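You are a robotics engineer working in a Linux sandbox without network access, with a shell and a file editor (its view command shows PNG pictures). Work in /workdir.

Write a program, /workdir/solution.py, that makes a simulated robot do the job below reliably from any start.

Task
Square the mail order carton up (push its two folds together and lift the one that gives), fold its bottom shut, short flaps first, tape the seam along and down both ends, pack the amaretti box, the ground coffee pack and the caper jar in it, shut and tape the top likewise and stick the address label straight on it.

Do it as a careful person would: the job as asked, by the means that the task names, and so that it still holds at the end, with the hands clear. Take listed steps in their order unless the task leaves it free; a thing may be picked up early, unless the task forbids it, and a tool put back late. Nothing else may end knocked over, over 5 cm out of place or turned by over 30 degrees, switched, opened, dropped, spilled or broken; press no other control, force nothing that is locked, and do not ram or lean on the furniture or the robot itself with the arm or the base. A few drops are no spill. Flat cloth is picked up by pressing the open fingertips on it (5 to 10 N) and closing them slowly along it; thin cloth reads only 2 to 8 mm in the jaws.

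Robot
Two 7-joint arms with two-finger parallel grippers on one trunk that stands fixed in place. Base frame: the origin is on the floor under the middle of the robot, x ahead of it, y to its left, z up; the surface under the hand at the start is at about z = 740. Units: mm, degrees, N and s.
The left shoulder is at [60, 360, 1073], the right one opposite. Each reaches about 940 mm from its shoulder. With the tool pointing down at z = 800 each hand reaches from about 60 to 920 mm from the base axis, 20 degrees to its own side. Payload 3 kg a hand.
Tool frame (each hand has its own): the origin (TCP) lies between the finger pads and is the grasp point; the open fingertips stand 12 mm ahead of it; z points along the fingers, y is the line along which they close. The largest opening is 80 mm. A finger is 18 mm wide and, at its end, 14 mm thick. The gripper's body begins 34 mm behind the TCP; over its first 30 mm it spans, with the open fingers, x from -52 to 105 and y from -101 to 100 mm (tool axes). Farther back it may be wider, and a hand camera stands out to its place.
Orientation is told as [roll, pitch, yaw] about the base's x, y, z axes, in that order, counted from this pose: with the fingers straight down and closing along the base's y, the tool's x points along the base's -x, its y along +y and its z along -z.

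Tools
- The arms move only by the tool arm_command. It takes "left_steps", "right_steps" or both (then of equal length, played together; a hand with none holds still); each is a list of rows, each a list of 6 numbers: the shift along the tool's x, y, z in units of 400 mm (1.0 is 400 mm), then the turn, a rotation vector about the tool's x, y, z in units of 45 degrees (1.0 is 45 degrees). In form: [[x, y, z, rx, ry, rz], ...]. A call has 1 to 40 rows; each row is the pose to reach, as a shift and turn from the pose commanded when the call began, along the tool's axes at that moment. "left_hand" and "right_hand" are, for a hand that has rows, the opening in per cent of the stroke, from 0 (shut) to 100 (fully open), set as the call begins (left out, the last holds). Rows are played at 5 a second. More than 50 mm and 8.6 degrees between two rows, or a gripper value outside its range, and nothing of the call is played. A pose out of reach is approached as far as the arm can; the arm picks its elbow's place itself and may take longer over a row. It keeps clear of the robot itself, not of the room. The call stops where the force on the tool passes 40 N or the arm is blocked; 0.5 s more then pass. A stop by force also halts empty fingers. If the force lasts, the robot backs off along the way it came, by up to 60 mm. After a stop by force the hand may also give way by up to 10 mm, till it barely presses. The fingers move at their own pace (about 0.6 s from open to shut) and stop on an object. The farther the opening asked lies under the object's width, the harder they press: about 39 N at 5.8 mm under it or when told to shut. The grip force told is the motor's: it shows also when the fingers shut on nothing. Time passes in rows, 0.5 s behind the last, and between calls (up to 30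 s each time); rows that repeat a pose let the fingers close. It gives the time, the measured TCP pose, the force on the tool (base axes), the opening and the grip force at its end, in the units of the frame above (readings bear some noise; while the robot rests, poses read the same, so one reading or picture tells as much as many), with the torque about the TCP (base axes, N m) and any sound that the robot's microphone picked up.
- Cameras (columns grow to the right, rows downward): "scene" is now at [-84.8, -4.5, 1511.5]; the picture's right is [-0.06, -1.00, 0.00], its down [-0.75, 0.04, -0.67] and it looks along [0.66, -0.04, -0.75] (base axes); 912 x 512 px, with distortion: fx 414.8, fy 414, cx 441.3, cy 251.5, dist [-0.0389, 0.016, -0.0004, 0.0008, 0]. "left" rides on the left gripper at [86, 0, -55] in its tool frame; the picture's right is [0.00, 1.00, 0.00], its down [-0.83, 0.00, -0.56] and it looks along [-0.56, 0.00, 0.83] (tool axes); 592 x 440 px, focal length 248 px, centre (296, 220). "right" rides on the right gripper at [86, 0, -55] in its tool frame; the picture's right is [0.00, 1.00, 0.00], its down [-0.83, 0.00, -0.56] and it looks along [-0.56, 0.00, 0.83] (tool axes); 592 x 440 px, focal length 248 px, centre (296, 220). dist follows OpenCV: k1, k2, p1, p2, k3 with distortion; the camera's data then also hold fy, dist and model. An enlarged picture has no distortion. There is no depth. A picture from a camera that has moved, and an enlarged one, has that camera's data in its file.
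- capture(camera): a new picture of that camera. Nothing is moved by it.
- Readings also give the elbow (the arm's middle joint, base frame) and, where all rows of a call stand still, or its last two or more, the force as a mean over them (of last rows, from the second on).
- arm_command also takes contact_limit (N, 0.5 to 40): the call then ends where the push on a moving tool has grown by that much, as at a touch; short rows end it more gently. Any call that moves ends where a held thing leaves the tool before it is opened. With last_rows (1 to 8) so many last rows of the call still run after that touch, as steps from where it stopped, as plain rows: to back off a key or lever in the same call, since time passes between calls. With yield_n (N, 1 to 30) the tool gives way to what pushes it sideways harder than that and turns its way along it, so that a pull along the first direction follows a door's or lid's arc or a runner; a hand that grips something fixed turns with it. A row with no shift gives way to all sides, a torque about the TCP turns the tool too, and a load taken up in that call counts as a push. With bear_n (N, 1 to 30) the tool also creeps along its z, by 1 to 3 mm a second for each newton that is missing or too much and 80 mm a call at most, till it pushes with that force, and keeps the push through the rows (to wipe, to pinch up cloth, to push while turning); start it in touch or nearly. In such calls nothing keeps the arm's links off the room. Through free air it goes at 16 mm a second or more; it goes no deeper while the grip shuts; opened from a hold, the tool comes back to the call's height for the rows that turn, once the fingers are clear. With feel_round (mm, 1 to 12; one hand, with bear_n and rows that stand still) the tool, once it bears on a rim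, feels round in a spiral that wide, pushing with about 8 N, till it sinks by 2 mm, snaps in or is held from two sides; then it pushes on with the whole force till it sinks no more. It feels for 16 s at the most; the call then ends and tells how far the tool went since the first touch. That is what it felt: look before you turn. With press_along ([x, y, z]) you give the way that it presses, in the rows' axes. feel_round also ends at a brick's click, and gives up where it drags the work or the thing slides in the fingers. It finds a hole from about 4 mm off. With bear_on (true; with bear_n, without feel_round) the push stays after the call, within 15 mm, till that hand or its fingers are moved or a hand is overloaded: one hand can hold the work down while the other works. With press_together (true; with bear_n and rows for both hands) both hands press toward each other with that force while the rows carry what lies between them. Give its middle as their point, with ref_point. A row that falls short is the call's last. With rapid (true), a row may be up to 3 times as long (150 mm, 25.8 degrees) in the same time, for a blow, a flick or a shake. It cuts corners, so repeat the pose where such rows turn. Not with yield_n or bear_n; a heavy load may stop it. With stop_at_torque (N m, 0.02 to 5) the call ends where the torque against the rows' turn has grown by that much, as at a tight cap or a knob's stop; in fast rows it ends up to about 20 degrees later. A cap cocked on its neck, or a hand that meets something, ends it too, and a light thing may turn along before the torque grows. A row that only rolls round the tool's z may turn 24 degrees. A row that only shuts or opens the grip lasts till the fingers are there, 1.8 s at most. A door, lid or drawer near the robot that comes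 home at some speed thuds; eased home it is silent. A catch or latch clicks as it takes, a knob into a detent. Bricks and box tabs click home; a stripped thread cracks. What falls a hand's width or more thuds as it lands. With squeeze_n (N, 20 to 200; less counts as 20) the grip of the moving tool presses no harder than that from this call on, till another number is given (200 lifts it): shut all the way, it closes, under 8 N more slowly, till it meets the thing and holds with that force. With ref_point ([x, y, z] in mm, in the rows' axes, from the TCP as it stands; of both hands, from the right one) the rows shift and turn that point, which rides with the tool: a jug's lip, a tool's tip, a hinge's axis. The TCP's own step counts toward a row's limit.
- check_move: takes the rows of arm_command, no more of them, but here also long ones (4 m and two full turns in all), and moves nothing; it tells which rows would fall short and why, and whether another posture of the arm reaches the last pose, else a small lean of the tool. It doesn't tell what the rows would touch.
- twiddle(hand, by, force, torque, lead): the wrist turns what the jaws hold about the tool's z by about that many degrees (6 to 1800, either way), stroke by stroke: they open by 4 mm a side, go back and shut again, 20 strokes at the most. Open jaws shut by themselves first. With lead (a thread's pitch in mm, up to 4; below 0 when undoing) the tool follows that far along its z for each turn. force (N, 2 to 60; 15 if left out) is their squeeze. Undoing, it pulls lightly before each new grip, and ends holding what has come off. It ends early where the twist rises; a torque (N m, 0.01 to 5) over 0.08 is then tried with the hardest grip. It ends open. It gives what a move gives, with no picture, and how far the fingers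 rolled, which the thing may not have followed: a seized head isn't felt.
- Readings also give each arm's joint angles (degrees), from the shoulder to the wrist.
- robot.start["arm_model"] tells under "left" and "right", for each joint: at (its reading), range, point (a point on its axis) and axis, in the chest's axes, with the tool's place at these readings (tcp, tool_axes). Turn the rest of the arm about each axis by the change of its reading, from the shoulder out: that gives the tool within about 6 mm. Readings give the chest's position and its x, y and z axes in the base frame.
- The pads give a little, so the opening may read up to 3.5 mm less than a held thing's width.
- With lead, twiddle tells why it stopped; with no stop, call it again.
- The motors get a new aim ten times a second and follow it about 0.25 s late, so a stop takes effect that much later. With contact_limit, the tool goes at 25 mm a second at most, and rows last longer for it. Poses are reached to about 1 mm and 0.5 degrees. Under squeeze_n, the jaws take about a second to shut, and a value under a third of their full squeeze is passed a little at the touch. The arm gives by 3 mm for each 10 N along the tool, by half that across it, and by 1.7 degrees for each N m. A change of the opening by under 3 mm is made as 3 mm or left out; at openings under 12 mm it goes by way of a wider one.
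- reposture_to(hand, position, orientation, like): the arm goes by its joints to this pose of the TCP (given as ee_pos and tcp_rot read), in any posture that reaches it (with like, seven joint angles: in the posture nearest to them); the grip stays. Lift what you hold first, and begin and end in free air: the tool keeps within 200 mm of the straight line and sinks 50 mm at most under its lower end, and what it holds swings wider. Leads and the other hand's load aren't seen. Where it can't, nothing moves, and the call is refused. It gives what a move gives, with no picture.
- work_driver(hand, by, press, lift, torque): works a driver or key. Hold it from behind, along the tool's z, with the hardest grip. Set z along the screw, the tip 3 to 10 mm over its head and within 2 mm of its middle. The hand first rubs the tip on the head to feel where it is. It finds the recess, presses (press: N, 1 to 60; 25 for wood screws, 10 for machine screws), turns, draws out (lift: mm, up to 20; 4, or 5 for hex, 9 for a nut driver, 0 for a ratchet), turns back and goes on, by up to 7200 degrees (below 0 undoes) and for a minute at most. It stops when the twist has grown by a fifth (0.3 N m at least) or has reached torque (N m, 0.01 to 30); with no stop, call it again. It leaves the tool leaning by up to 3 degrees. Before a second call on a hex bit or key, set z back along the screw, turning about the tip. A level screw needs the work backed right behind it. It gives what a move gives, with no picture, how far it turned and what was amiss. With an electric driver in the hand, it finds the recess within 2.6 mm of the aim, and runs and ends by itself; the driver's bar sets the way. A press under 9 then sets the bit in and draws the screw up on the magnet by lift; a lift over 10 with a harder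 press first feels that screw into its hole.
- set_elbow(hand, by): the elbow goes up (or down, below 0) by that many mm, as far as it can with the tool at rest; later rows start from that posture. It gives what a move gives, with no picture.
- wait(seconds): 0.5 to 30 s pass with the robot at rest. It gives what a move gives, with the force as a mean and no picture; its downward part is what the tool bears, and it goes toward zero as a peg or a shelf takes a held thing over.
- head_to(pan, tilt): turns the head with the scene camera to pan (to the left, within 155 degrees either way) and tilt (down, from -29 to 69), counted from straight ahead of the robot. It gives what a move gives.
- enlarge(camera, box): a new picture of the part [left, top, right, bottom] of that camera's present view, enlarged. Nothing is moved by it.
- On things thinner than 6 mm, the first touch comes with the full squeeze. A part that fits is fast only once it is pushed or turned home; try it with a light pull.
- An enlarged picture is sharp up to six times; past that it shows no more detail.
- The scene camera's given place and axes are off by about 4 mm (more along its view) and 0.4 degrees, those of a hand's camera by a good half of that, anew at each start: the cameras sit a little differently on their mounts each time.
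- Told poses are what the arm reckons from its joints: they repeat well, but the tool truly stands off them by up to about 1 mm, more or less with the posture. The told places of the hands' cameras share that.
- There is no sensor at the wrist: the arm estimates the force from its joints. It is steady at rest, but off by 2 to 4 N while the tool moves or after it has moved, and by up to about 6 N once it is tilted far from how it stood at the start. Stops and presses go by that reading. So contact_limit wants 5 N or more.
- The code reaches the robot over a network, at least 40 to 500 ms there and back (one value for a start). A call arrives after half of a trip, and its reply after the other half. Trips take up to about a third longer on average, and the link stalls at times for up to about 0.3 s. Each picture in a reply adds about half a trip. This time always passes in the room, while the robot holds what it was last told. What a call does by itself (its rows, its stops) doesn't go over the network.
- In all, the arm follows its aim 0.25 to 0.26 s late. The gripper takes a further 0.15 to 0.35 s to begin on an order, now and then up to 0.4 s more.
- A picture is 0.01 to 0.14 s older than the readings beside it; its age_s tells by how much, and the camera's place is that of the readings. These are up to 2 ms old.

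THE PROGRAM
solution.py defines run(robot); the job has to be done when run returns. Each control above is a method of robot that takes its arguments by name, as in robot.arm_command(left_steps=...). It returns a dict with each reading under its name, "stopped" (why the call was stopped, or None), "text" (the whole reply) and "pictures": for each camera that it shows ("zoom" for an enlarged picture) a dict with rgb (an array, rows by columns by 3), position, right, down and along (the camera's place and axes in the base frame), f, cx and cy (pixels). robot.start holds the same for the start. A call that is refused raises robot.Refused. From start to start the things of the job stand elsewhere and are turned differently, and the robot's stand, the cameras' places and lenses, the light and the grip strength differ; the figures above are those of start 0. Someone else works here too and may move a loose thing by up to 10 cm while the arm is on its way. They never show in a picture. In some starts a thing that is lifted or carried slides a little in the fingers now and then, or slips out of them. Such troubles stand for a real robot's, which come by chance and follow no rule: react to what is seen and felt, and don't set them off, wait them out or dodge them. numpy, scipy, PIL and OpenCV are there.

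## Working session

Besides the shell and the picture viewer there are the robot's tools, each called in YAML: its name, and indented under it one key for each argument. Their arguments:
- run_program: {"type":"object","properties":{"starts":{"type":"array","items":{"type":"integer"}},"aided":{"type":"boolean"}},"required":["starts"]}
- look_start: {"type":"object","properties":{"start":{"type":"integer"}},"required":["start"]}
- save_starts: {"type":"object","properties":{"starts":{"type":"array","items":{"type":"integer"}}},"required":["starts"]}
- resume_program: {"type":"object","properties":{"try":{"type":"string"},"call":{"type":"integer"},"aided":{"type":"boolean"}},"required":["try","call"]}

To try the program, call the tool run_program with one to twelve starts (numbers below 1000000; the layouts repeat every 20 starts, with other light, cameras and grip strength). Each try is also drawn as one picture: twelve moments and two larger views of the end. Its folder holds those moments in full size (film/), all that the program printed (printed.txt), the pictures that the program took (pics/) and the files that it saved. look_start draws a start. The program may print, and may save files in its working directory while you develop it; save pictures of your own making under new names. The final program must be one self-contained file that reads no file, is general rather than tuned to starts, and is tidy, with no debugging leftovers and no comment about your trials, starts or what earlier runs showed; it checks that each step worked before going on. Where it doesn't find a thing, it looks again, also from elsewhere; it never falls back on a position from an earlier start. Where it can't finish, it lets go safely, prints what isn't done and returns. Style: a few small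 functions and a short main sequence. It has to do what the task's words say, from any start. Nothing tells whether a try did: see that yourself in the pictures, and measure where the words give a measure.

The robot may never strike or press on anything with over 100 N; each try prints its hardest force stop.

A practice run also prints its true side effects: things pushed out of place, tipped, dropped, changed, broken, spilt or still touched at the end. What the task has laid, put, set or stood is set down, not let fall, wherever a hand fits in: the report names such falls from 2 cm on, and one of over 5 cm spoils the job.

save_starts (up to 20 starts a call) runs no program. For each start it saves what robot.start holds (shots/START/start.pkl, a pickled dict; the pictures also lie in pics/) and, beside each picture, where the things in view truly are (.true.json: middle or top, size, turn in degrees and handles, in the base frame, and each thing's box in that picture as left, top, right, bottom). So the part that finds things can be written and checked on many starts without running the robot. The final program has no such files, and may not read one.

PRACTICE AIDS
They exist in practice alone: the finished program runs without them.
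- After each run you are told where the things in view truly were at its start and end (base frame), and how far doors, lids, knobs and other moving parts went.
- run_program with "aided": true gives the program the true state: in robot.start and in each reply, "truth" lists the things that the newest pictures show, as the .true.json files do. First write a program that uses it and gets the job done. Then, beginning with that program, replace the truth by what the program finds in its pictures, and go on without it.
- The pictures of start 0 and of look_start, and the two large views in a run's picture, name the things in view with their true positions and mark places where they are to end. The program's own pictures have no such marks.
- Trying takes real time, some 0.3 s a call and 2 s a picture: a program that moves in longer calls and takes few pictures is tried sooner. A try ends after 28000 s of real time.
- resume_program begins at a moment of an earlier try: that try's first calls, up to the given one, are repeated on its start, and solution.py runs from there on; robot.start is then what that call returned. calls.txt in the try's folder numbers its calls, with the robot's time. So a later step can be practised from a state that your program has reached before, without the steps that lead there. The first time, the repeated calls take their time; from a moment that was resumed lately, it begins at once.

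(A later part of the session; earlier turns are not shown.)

run_program:
  starts: [1,4,5,6]
  aided: true

```text
start 1: the program ran to its end; ended at 293 s after 135 calls; force stops 1, the hardest at 64 N; side effects: none; picture: runs/065_start1/film.png
truly, at the start (base frame, mm): mail order carton middle [522.0, -364.0, 742.0], turned -67.0 degrees; amaretti box middle [505.0, 84.0, 765.0], turned -91.0 degrees; mail order carton inside top [476.0, -384.0, 818.0], turned -67.0 degrees; ground coffee pack middle [533.0, -123.0, 762.0], turned -57.0 degrees; caper jar middle [715.0, -117.0, 770.0], turned 78.0 degrees; address label middle [597.0, 54.0, 815.0], turned -104.0 degrees; label feeder middle [622.0, 48.0, 777.0], turned -104.0 degrees; mail order carton left bottom flap middle [425.0, -367.0, 748.0], turned to 0.0 degrees (shut 90.0, open 0.0); mail order carton front bottom flap middle [435.0, -401.0, 742.0], turned to 0.0 degrees (shut 90.0, open 0.0); mail order carton left wall middle [508.0, -332.0, 748.0], turned to 2.0 degrees (shut 90.0, open 0.0); mail order carton back bottom flap middle [494.0, -539.0, 751.0], turned to 0.0 degrees (shut 90.0, open 0.0); mail order carton back wall middle [580.0, -502.0, 751.0], turned to 178.0 degrees (shut 90.0, open 0.0); mail order carton left top flap middle [591.0, -297.0, 748.0], turned to 0.0 degrees (shut 90.0, open 0.0); mail order carton front top flap middle [608.0, -327.0, 742.0], turned to 0.0 degrees (shut 90.0, open 0.0); mail order carton back top flap middle [667.0, -465.0, 751.0], turned to 0.0 degrees (shut 90.0, open 0.0)
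truly, at the end (base frame, mm): mail order carton middle [582.0, -232.0, 742.0], turned -120.0 degrees; amaretti box middle [433.0, 70.0, 765.0], turned 0.0 degrees; mail order carton inside top [539.0, -207.0, 818.0], turned -120.0 degrees; ground coffee pack middle [641.0, 220.0, 762.0], turned 0.0 degrees; caper jar middle [404.0, 220.0, 770.0], turned 33.0 degrees; address label middle [597.0, 54.0, 815.0], turned -104.0 degrees; mail order carton back top flap middle [602.0, -386.0, 829.0], turned to 0.0 degrees (shut 90.0, open 0.0); mail order carton back wall middle [521.0, -340.0, 829.0], turned to 146.2 degrees (shut 90.0, open 0.0); mail order carton right top flap middle [575.0, -427.0, 784.0], turned to -0.0 degrees (shut 90.0, open 0.0); mail order carton right wall middle [496.0, -383.0, 784.0], turned to 33.8 degrees (shut 90.0, open 0.0); mail order carton back bottom flap middle [439.0, -294.0, 829.0], turned to 0.0 degrees (shut 90.0, open 0.0); mail order carton right bottom flap middle [418.0, -338.0, 784.0], turned to -0.0 degrees (shut 90.0, open 0.0); red tape gun middle [566.0, -731.0, 769.0], turned 34.0 degrees; water globe middle [540.0, 660.0, 788.0], turned -90.0 degrees
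truly, parts that move: mail order carton left bottom flap turns from 90 (shut) to 0 (open) degrees: 0 at the start, 0 to 0 on the way, 0 at the end; mail order carton front bottom flap turns from 90 (shut) to 0 (open) degrees: 0 at the start, 0 to 0.1 on the way, 0.1 at the end; mail order carton left wall turns from 90 (shut) to 0 (open) degrees: 2 at the start, 2 to 61.3 on the way, 33.8 at the end; mail order carton back bottom flap turns from 90 (shut) to 0 (open) degrees: 0 at the start, 0 to 0 on the way, 0 at the end; mail order carton back wall turns from 90 (shut) to 0 (open) degrees: 178 at the start, 118.7 to 178 on the way, 146.2 at the end; mail order carton left top flap turns from 90 (shut) to 0 (open) degrees: 0 at the start, 0 to 0 on the way, 0 at the end; mail order carton front top flap turns from 90 (shut) to 0 (open) degrees: 0 at the start, 0 to 0 on the way, 0 at the end; mail order carton back top flap turns from 90 (shut) to 0 (open) degrees: 0 at the start, 0 to 0 on the way, 0 at the end
park_good: the fingers missed the caper jar
open_carton: the arm was stopped: stopped in row 22 (right hand): the force on the tool passed its limit at 64 N (the readings are from after the stop); the commanded pose is now the measured one
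open_carton: the flat carton is not to be seen
open_carton: the flat carton is not to be seen
FAILED in open_carton call 134 Trouble(Trouble('the flat carton is not to be seen'))
clock 292.5 real 250 s

start 4: the program ran to its end; ended at 1099 s after 465 calls; force stops 0; side effects: parcel is still touched; parcel back is still touched; amaretti box was let fall 3 cm into its place; picture: runs/065_start4/film.png
truly, at the start (base frame, mm): mail order carton middle [586.0, -198.0, 742.0], turned -71.0 degrees; amaretti box middle [522.0, 114.0, 765.0], turned -90.0 degrees; mail order carton inside top [540.0, -214.0, 818.0], turned -71.0 degrees; ground coffee pack middle [555.0, -15.0, 762.0], turned 18.0 degrees; caper jar middle [601.0, 180.0, 770.0], turned 131.0 degrees; address label middle [675.0, 28.0, 815.0], turned -112.0 degrees; mail order carton back bottom flap middle [548.0, -370.0, 751.0], turned to 0.0 degrees (shut 90.0, open 0.0); mail order carton back wall middle [636.0, -339.0, 751.0], turned to 178.0 degrees (shut 90.0, open 0.0); mail order carton front bottom flap middle [498.0, -229.0, 742.0], turned to 0.0 degrees (shut 90.0, open 0.0); mail order carton left bottom flap middle [490.0, -195.0, 748.0], turned to 0.0 degrees (shut 90.0, open 0.0); label feeder middle [699.0, 19.0, 777.0], turned -112.0 degrees; mail order carton left wall middle [575.0, -165.0, 748.0], turned to 2.0 degrees (shut 90.0, open 0.0); mail order carton back top flap middle [725.0, -308.0, 751.0], turned to 0.0 degrees (shut 90.0, open 0.0); mail order carton front top flap middle [675.0, -167.0, 742.0], turned to 0.0 degrees (shut 90.0, open 0.0); mail order carton left top flap middle [660.0, -135.0, 748.0], turned to 0.0 degrees (shut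 90.0, open 0.0); red tape gun middle [611.0, -570.0, 769.0], turned 28.0 degrees
truly, at the end (base frame, mm): mail order carton middle [428.0, 385.0, 1056.0], turned 178.0 degrees; amaretti box middle [446.0, 419.0, 1038.0], turned -1.0 degrees; mail order carton inside top [432.0, 471.0, 1025.0], turned 178.0 degrees; ground coffee pack middle [725.0, 220.0, 762.0], turned 1.0 degrees; caper jar middle [601.0, 180.0, 770.0], turned 131.0 degrees; address label middle [675.0, 28.0, 815.0], turned -112.0 degrees; mail order carton front top flap middle [423.0, 338.0, 1125.0], turned to -54.7 degrees (shut 90.0, open 0.0); mail order carton front bottom flap middle [432.0, 435.0, 1010.0], turned to 89.4 degrees (shut 90.0, open 0.0); mail order carton left wall middle [543.0, 456.0, 1078.0], turned to 90.7 degrees (shut 90.0, open 0.0); mail order carton left bottom flap middle [507.0, 470.0, 1026.0], turned to 89.7 degrees (shut 90.0, open 0.0); mail order carton left top flap middle [538.0, 436.0, 1166.0], turned to 1.0 degrees (shut 90.0, open 0.0); mail order carton back bottom flap middle [436.0, 510.0, 1028.0], turned to 89.4 degrees (shut 90.0, open 0.0); mail order carton back wall middle [434.0, 535.0, 1091.0], turned to 89.3 degrees (shut 90.0, open 0.0); mail order carton right bottom flap middle [360.0, 474.0, 1020.0], turned to 89.7 degrees (shut 90.0, open 0.0); mail order carton right wall middle [319.0, 465.0, 1069.0], turned to 90.7 degrees (shut 90.0, open 0.0); mail order carton right top flap middle [315.0, 445.0, 1157.0], turned to 0.8 degrees (shut 90.0, open 0.0)
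truly, parts that move: mail order carton back bottom flap turns from 90 (shut) to 0 (open) degrees: 0 at the start, -15.5 to 90.3 on the way, 89.4 at the end; mail order carton back wall turns from 90 (shut) to 0 (open) degrees: 178 at the start, 45 to 178 on the way, 89.3 at the end; mail order carton front bottom flap turns from 90 (shut) to 0 (open) degrees: 0 at the start, -2.1 to 90.3 on the way, 89.4 at the end; mail order carton left bottom flap turns from 90 (shut) to 0 (open) degrees: 0 at the start, -0.4 to 167.7 on the way, 89.7 at the end; mail order carton left wall turns from 90 (shut) to 0 (open) degrees: 2 at the start, 2 to 135 on the way, 90.7 at the end; mail order carton back top flap turns from 90 (shut) to 0 (open) degrees: 0 at the start, -103.6 to 2.5 on the way, -51.7 at the end; mail order carton front top flap turns from 90 (shut) to 0 (open) degrees: 0 at the start, -104.9 to 2.6 on the way, -54.7 at the end; mail order carton left top flap turns from 90 (shut) to 0 (open) degrees: 0 at the start, -1.7 to 1.3 on the way, 1 at the end
pack_good: the arm was stopped: stopped in row 21 (left hand): the held thing left the tool; the commanded pose is now the measured one
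pack_good: a pose is out of reach
pack_good: the carton is not to be seen
pack_goods: the carton is not to be seen
pack_good: the amaretti box is not to be seen
pack_good: the carton is not to be seen
pack_good: the carton is not to be seen
pack_goods: the carton is not to be seen
pack_good: the amaretti box is not to be seen
pack_good: the amaretti box is not to be seen
pack_good: the amaretti box is not to be seen
pack_goods: the amaretti box is not to be seen
FAILED in pack_goods call 464 Trouble(Trouble(Trouble('the amaretti box is not to be seen')))
clock 1098.0 real 1215 s

start 5: the program ran to its end; ended at 1196 s after 535 calls; force stops 1, the hardest at 44 N; side effects: parcel amaretti broken; amaretti box was let fall 3 cm into its place; ground coffee pack was let fall 3 cm into its place; picture: runs/065_start5/film.png
truly, at the start (base frame, mm): mail order carton middle [600.0, -96.0, 742.0], turned -120.0 degrees; amaretti box middle [514.0, 325.0, 765.0], turned 129.0 degrees; mail order carton inside top [558.0, -71.0, 818.0], turned -120.0 degrees; ground coffee pack middle [455.0, 86.0, 762.0], turned -166.0 degrees; caper jar middle [554.0, 96.0, 770.0], turned -23.0 degrees; address label middle [693.0, 202.0, 815.0], turned -103.0 degrees; label feeder middle [718.0, 197.0, 777.0], turned -103.0 degrees; mail order carton back top flap middle [606.0, -273.0, 751.0], turned to 0.0 degrees (shut 90.0, open 0.0); mail order carton back wall middle [525.0, -226.0, 751.0], turned to 178.0 degrees (shut 90.0, open 0.0); mail order carton front top flap middle [682.0, -143.0, 742.0], turned to 0.0 degrees (shut 90.0, open 0.0); mail order carton left top flap middle [696.0, -111.0, 748.0], turned to 0.0 degrees (shut 90.0, open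 0.0); mail order carton left wall middle [618.0, -66.0, 748.0], turned to 2.0 degrees (shut 90.0, open 0.0); mail order carton back bottom flap middle [444.0, -179.0, 751.0], turned to 0.0 degrees (shut 90.0, open 0.0); mail order carton front bottom flap middle [519.0, -49.0, 742.0], turned to 0.0 degrees (shut 90.0, open 0.0); mail order carton left bottom flap middle [540.0, -20.0, 748.0], turned to 0.0 degrees (shut 90.0, open 0.0); carton leaflet middle [873.0, -121.0, 873.0], turned -83.0 degrees
truly, at the end (base frame, mm): mail order carton middle [538.0, -94.0, 797.0], turned 15.0 degrees; amaretti box middle [500.0, -172.0, 772.0], turned 16.0 degrees; mail order carton inside top [557.0, -169.0, 748.0], turned 15.0 degrees; ground coffee pack middle [615.0, -133.0, 770.0], turned -165.0 degrees; caper jar middle [581.0, -213.0, 773.0], turned -4.0 degrees; address label middle [570.0, -203.0, 855.0], turned -75.0 degrees; red tape gun middle [629.0, -466.0, 769.0], turned 4.0 degrees; mail order carton back top flap middle [573.0, -204.0, 853.0], turned to 90.2 degrees (shut 90.0, open 0.0)
truly, parts that move: mail order carton back top flap turns from 90 (shut) to 0 (open) degrees: 0 at the start, -103.6 to 90.3 on the way, 90.2 at the end; mail order carton back wall turns from 90 (shut) to 0 (open) degrees: 178 at the start, 45 to 178 on the way, 92.4 at the end; mail order carton front top flap turns from 90 (shut) to 0 (open) degrees: 0 at the start, -104.8 to 90.3 on the way, 90.2 at the end; mail order carton left top flap turns from 90 (shut) to 0 (open) degrees: 0 at the start, -1.8 to 108 on the way, 89.9 at the end; mail order carton left wall turns from 90 (shut) to 0 (open) degrees: 2 at the start, 2 to 135 on the way, 87.6 at the end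; mail order carton back bottom flap turns from 90 (shut) to 0 (open) degrees: 0 at the start, -19.6 to 90.4 on the way, 90 at the end; mail order carton front bottom flap turns from 90 (shut) to 0 (open) degrees: 0 at the start, -2.1 to 90.5 on the way, 90 at the end; mail order carton left bottom flap turns from 90 (shut) to 0 (open) degrees: 0 at the start, -0.1 to 172 on the way, 89.7 at the end
tape_bottom: the tape does not cover the seam and both ends
stick_label: the arm was stopped: stopped in row 6 (left hand): the force on the tool passed its limit at 44 N (the readings are from after the stop) (hand on the other arm); the commanded pose is now the measured one
reached stick_label call 535
clock 1196.3 real 1393 s

start 6: the program ran to its end; ended at 1327 s after 499 calls; force stops 1, the hardest at 45 N; side effects: ground coffee pack was let fall 3 cm into its place; picture: runs/065_start6/film.png
truly, at the start (base frame, mm): mail order carton middle [618.0, -215.0, 742.0], turned -107.0 degrees; amaretti box middle [522.0, 37.0, 765.0], turned -124.0 degrees; mail order carton inside top [570.0, -200.0, 818.0], turned -107.0 degrees; ground coffee pack middle [553.0, 217.0, 762.0], turned -10.0 degrees; caper jar middle [698.0, 210.0, 770.0], turned -43.0 degrees; address label middle [755.0, 39.0, 815.0], turned -96.0 degrees; mail order carton back bottom flap middle [484.0, -331.0, 751.0], turned to 0.0 degrees (shut 90.0, open 0.0); mail order carton front bottom flap middle [528.0, -188.0, 742.0], turned to 0.0 degrees (shut 90.0, open 0.0); mail order carton left bottom flap middle [542.0, -155.0, 748.0], turned to 0.0 degrees (shut 90.0, open 0.0); mail order carton right bottom flap middle [478.0, -366.0, 744.0], turned to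 -0.0 degrees (shut 90.0, open 0.0); mail order carton back wall middle [574.0, -358.0, 751.0], turned to 178.0 degrees (shut 90.0, open 0.0); mail order carton left wall middle [628.0, -181.0, 748.0], turned to 2.0 degrees (shut 90.0, open 0.0); mail order carton back top flap middle [664.0, -386.0, 751.0], turned to 0.0 degrees (shut 90.0, open 0.0); mail order carton front top flap middle [707.0, -242.0, 742.0], turned to 0.0 degrees (shut 90.0, open 0.0); mail order carton left top flap middle [714.0, -207.0, 748.0], turned to 0.0 degrees (shut 90.0, open 0.0); label feeder middle [781.0, 36.0, 777.0], turned -96.0 degrees
truly, at the end (base frame, mm): mail order carton middle [547.0, -118.0, 797.0], turned 16.0 degrees; amaretti box middle [516.0, -194.0, 772.0], turned -164.0 degrees; mail order carton inside top [567.0, -192.0, 748.0], turned 16.0 degrees; ground coffee pack middle [624.0, -164.0, 770.0], turned 15.0 degrees; caper jar middle [591.0, -236.0, 773.0], turned -67.0 degrees; address label middle [578.0, -226.0, 855.0], turned -73.0 degrees; mail order carton left top flap middle [499.0, -210.0, 849.0], turned to 89.7 degrees (shut 90.0, open 0.0); mail order carton back top flap middle [584.0, -228.0, 853.0], turned to 90.0 degrees (shut 90.0, open 0.0); mail order carton back wall middle [594.0, -265.0, 797.0], turned to 92.6 degrees (shut 90.0, open 0.0)
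truly, parts that move: mail order carton back bottom flap turns from 90 (shut) to 0 (open) degrees: 0 at the start, -20.1 to 90.5 on the way, 90 at the end; mail order carton front bottom flap turns from 90 (shut) to 0 (open) degrees: 0 at the start, -2.2 to 90.5 on the way, 90 at the end; mail order carton left bottom flap turns from 90 (shut) to 0 (open) degrees: 0 at the start, -0.2 to 172 on the way, 89.7 at the end; mail order carton right bottom flap turns from 90 (shut) to 0 (open) degrees: -0 at the start, -0.2 to 172 on the way, 89.7 at the end; mail order carton back wall turns from 90 (shut) to 0 (open) degrees: 178 at the start, 90.8 to 178 on the way, 92.6 at the end; mail order carton left wall turns from 90 (shut) to 0 (open) degrees: 2 at the start, 2 to 89.2 on the way, 87.4 at the end; mail order carton back top flap turns from 90 (shut) to 0 (open) degrees: 0 at the start, -104.2 to 90.2 on the way, 90 at the end; mail order carton front top flap turns from 90 (shut) to 0 (open) degrees: 0 at the start, -103.9 to 90.2 on the way, 90 at the end
open_carton: the arm was stopped: stopped in row 22 (right hand): the force on the tool passed its limit at 45 N (the readings are from after the stop); the commanded pose is now the measured one
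reached stick_label call 499
clock 1327.1 real 1443 s
```

```bash
cd /workdir; ls runs | tail -12; wc -l src/*.py
```

```text
060_start0
061_start0
062_start0
062_start1
062_start2
062_start3
063_start3
064_start3
065_start1
065_start4
065_start5
065_start6
  159 src/a_geometry.py
  185 src/b_vision.py
  124 src/c_motion.py
  208 src/d_plan.py
  587 src/e_steps.py
   28 src/f_main.py
 1291 total
```

```bash
cd /workdir; cat src/a_geometry.py src/c_motion.py
```

```text
"""Sets up a mail order carton, packs it, tapes it and labels it. Lengths are in mm, angles in degrees."""
from contextlib import suppress
from dataclasses import dataclass

import cv2
import numpy as np
from scipy.spatial.transform import Rotation

X, Y, Z = np.eye(3)
LEFT, RIGHT = "left", "right"
SIDE = {LEFT: 1, RIGHT: -1}
DOWN = np.diag([-1.0, 1.0, -1.0])  # tool axes with the fingers down, closing along y
TABLE = 740
TIP = 12  # from the TCP to the fingertips

# The carton: half its length and width between the creases, its walls' and flaps' height.
LENGTH, WIDTH, WALL, FLAP = 112, 76.5, 112, 75
GOODS = {  # colour, size
    "amaretti box": ("red", (100, 52, 50)),
    "ground coffee pack": ("green", (90, 48, 45)),
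    "caper jar": ("gold", (52, 52, 60)),
}


class Trouble(Exception):
    """A step did not go as it should."""


class OutOfReach(Trouble):
    """An arm fell short of its aim."""


def require(condition, complaint):
    if not condition:
        raise Trouble(complaint)


# ---------------------------------------------------------------- geometry

def sin(angle):
    return np.sin(np.radians(angle))


def cos(angle):
    return np.cos(np.radians(angle))


def wrap(angle, period=360, around=0):
    return (angle - around + period / 2) % period - period / 2 + around


def turn(axis, angle):
    return Rotation.from_rotvec(np.multiply(axis, angle), degrees=True).as_matrix()


def rotvec(matrix):
    return Rotation.from_matrix(matrix).as_rotvec(degrees=True)


def distance(a, b):
    return np.linalg.norm(np.subtract(a, b), axis=-1)


@dataclass(frozen=True)
class Place:
    """A point of the table and a heading; its own coordinates are along, across (to the left) and up."""
    x: float
    y: float
    yaw: float = 0.0

    @property
    def xy(self):
        return np.array([self.x, self.y])

    @property
    def axes(self):
        c, s = cos(self.yaw), sin(self.yaw)
        return np.array([[c, -s, 0], [s, c, 0], [0, 0, 1]])

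    def world(self, points):
        return np.asarray(points) @ self.axes.T + (self.x, self.y, TABLE)

    def local(self, points):
        return (np.asarray(points) - (self.x, self.y, TABLE)) @ self.axes

    def moved(self, along=0, across=0, yaw=0):
        return Place(*self.world((along, across, 0))[:2], self.yaw + yaw)

    def pose(self, along, across, up, yaw=0, roll=0, pitch=0):
        """The tool pose here: fingers down, turned by yaw, then leaned about this place's own axes."""
        return self.world((along, across, up)), self.axes @ turn(Y, pitch) @ turn(X, roll) @ turn(Z, yaw) @ DOWN


def between(a, b, count):
    return [Place(*values) for values in np.linspace((a.x, a.y, a.yaw), (b.x, b.y, b.yaw), count)]


def offset(pose, shift=(0, 0, 0), tool=(0, 0, 0)):
    """The pose shifted along the base's axes and along its own."""
    return pose[0] + shift + pose[1] @ tool, pose[1]


def block(along, across, up):
    """The points of a lattice; with two values each, the corners of a block."""
    return np.array([(a, b, c) for a in along for b in across for c in up], float)


def disc(radius, up, along=0, across=0):
    return np.array([(along + radius * cos(a), across + radius * sin(a), z) for a in range(0, 360, 15) for z in up])


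def patch(along, across):
    """Points spread over a rectangle."""
    return block(*(np.linspace(a, b, int((b - a) / 12) + 2) for a, b in (along, across)), [0])


def gap(points, place, along, across):
    """How far the nearest of the points lies outside a rectangle of that place (below 0: inside)."""
    low, high = np.transpose([along, across])
    out = np.abs(place.local(points)[:, :2] - (low + high) / 2) - (high - low) / 2
    return (np.linalg.norm(np.maximum(out, 0), axis=1) + np.minimum(out.max(axis=1), 0)).min()


# ---------------------------------------------------------------- shapes, each a list of convex parts

def carton_shape(shear, short=0, long=0, upright=False):
    """The standing carton, its upper flaps folded in by these angles; upright: on its shut bottom."""
    base, lower = (2, 90) if upright else (FLAP, 0)
    slant = np.array([cos(shear), sin(shear), 0])
    parts = []
    for side in (1, -1):
        end = side * LENGTH * X, (WIDTH - 1) * slant, side * np.cross(slant, Z), short, 4
        flank = side * WIDTH * slant, (LENGTH - 1) * X, side * Y, long, 0
        for middle, half, out, upper, sunk in (end, flank):
            corners = middle + block((-1, 1), (-1.7, 1.7), [0]) @ (half, out, Z)
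            sheets = [(base, WALL * Z)] + [(level, FLAP * (way * cos(fold) * Z - sin(fold) * out))
                                           for level, way, fold in ((base + sunk, -1, lower), (base + WALL - sunk, 1, upper))]
            parts += [np.r_[corners, corners + extent] + level * Z for level, extent in sheets]
    return parts


def lying_shape(shear):
    """The carton on its front wall; the bottom flaps point across, the left fold lies ahead."""
    rest = np.array([0, -FLAP - WALL / 2, WIDTH * sin(shear) + 3.5])
    return [part @ turn(X, 90) + rest for part in carton_shape(shear)]


def good_shape(name):
    length, width, height = GOODS[name][1]
    if name == "caper jar":
        return [disc(19.5, (height - 9, height))]  # its lid
    return [block((-length / 2, length / 2), (-width / 2, width / 2), (0, height))]


def label_shape(up):
    return [block((-57, 57), (-38, 38), [up])]


GUN_SHAPE = [disc(35, [56], 36.5, 10), block((-153, -22), (-27.5, -7.5), (9, 37))]  # its red hub and handle


# ---------------------------------------------------------------- motion

HOME = {LEFT: (np.array([450, 420, 1100]), DOWN), RIGHT: (np.array([450, -560, 1100]), DOWN)}
EASY_POSTURE = [0, -20, 0, 135, 0, 65, 10]  # joint angles with the elbow up
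MID_YAW = {LEFT: -65, RIGHT: 55}  # the middle of each wrist's range


def coordinates(hand, pose):
    """A pose as position, lean and yaw; going straight between these keeps the wrist in its range."""
    position, axes = pose
    hinge = np.cross(-Z, axes[:, 2])
    lean = hinge / max(np.linalg.norm(hinge), 1e-9) * np.degrees(np.arccos(np.clip(-axes[2, 2], -1, 1)))
    return np.r_[position, lean, wrap(rotvec(turn(lean, -1) @ axes @ DOWN)[2], 360, MID_YAW[hand])]


class Robot:
    """The robot's controls, in terms of tool poses (position, axes) in the base frame."""

    def __init__(self, controls):
        self.controls, self.state = controls, controls.start
        self.aim = {hand: self.pose(hand) for hand in SIDE}
        self.camera_error = {hand: np.zeros(3) for hand in SIDE}  # in tool axes

    def call(self, control, **arguments):
        try:
            self.state = {**self.state, **getattr(self.controls, control)(**arguments)}
        except self.controls.Refused as refusal:
            raise Trouble(f"{control} was refused: {refusal}") from refusal

    def read(self, hand, reading):
        return np.array(self.state[f"{hand}_{reading}"], float)

    def pose(self, hand):
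        turned = Rotation.from_euler("xyz", self.read(hand, "tcp_rot"), degrees=True).as_matrix()
        return self.read(hand, "ee_pos"), turned @ DOWN

    def force(self, hand):
        self.call("wait", seconds=0.5)
        return self.read(hand, "ft_force")

    def picture(self, camera):
        picture = Picture(self.controls.capture(camera=camera)["pictures"][camera], camera in SIDE)
        if camera in SIDE:
            picture.origin -= self.aim[camera][1] @ self.camera_error[camera]
        return picture

    def play(self, paths, step=45, grip=None, **options):
        """Takes the hands through their poses together, in rows of that step. Tells if a touch ended it."""
        legs = np.array([[coordinates(hand, pose) for pose in (self.aim[hand], *path)] for hand, path in paths.items()])
        rows = []
        for start, end in zip(legs.swapaxes(0, 1), legs.swapaxes(0, 1)[1:]):
            swing = distance(start[:, 3:6], end[:, 3:6]) + abs(start[:, 6] - end[:, 6])
            count = max(distance(start[:, :3], end[:, :3]).max() / step, swing.max() / np.clip(step / 2, 3, 8), 0.5)
            rows += list(np.linspace(start, end, int(np.ceil(count)) + 1)[1:])
        if grip is not None:
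            options.update({hand + "_hand": min(grip / 0.8, 100) for hand in paths})
        for first in range(0, len(rows), 40):
            for index, hand in enumerate(paths):
                position, axes = self.aim[hand]
                poses = [(row[index, :3], turn(row[index, 3:6], 1) @ turn(Z, row[index, 6]) @ DOWN)
                         for row in rows[first:first + 40]]
                options[hand + "_steps"] = [np.r_[(p - position) @ axes / 400, rotvec(axes.T @ a) / 45].tolist()
                                            for p, a in poses]
                self.aim[hand] = poses[-1]
            self.call("arm_command", **options)
            short = max(self.settle(hand) for hand in paths)
            if self.state["stopped"]:
                require("contact_limit" in options, f"the arm was stopped: {self.state['stopped']}")
                return True
            if short > 15 and "bear_n" not in options:
                raise OutOfReach("a pose is out of reach")
        return False

    def settle(self, hand):
        """Takes the reached pose for the aim where the arm fell short of it, and tells by how much."""
        position, axes = self.pose(hand)
        shift, swing = distance(position, self.aim[hand][0]), np.linalg.norm(rotvec(axes.T @ self.aim[hand][1]))
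        force, torque = (np.linalg.norm(self.read(hand, "ft_" + load)) for load in ("force", "torque"))
        if self.state["stopped"] or shift > 2.5 + 0.35 * force or swing > 2 + 2 * torque:
            self.aim[hand] = position, axes
            return shift + swing
        return 0

    def move(self, hand, *poses, **options):
        return self.play({hand: poses}, **options)

    def shift(self, hand, by, **options):
        return self.move(hand, offset(self.aim[hand], by), **options)

    def both(self, pose_of, *waypoints, **options):
        return self.play({hand: [pose_of(hand, *point) for point in waypoints] for hand in SIDE}, **options)

    def grip(self, opening, *hands, **options):
        """Sets the opening and tells the narrowest one reached."""
        self.play({hand: [self.aim[hand]] * 8 for hand in hands}, grip=opening, **options)
        return min(self.read(hand, "opening") for hand in hands)

    def rest(self, *hands):
        """Lifts the hands and takes them aside. An arm that falls short, or ends twisted, goes by its joints."""
        lifted = {hand: offset(self.aim[hand], max(0, 1060 - self.aim[hand][0][2]) * Z) for hand in hands}
        with suppress(OutOfReach):
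            self.play({hand: [lifted[hand], HOME[hand]] for hand in hands})
        for hand in hands:
            if distance(self.aim[hand][0], HOME[hand][0]) > 10 or max(abs(self.read(hand, "joint angles")[[2, 4]])) > 30:
                self.call("reposture_to", hand=hand, position=HOME[hand][0].tolist(), orientation=[0, 0, 0], like=EASY_POSTURE)
                self.aim[hand] = self.pose(hand)

    def let_go(self):
        """Opens both hands a little, draws them back along their fingers and takes them aside."""
        for hand in SIDE:
            with suppress(Trouble):
                self.grip(self.read(hand, "opening") + 12, hand)
                self.move(hand, offset(self.aim[hand], 15 * Z, -45 * Z), step=10)
        for hand in SIDE:
            with suppress(Trouble):
                self.rest(hand)


def from_side(place, hand, along, out, up, lean):
    """The pose with the fingertips that far out on the hand's own side, spread lengthwise, leaning in from there."""
    side = SIDE[hand]
    return offset(place.pose(along, side * out, up, yaw=-90 * side, roll=-lean * side), tool=-TIP * Z)
```

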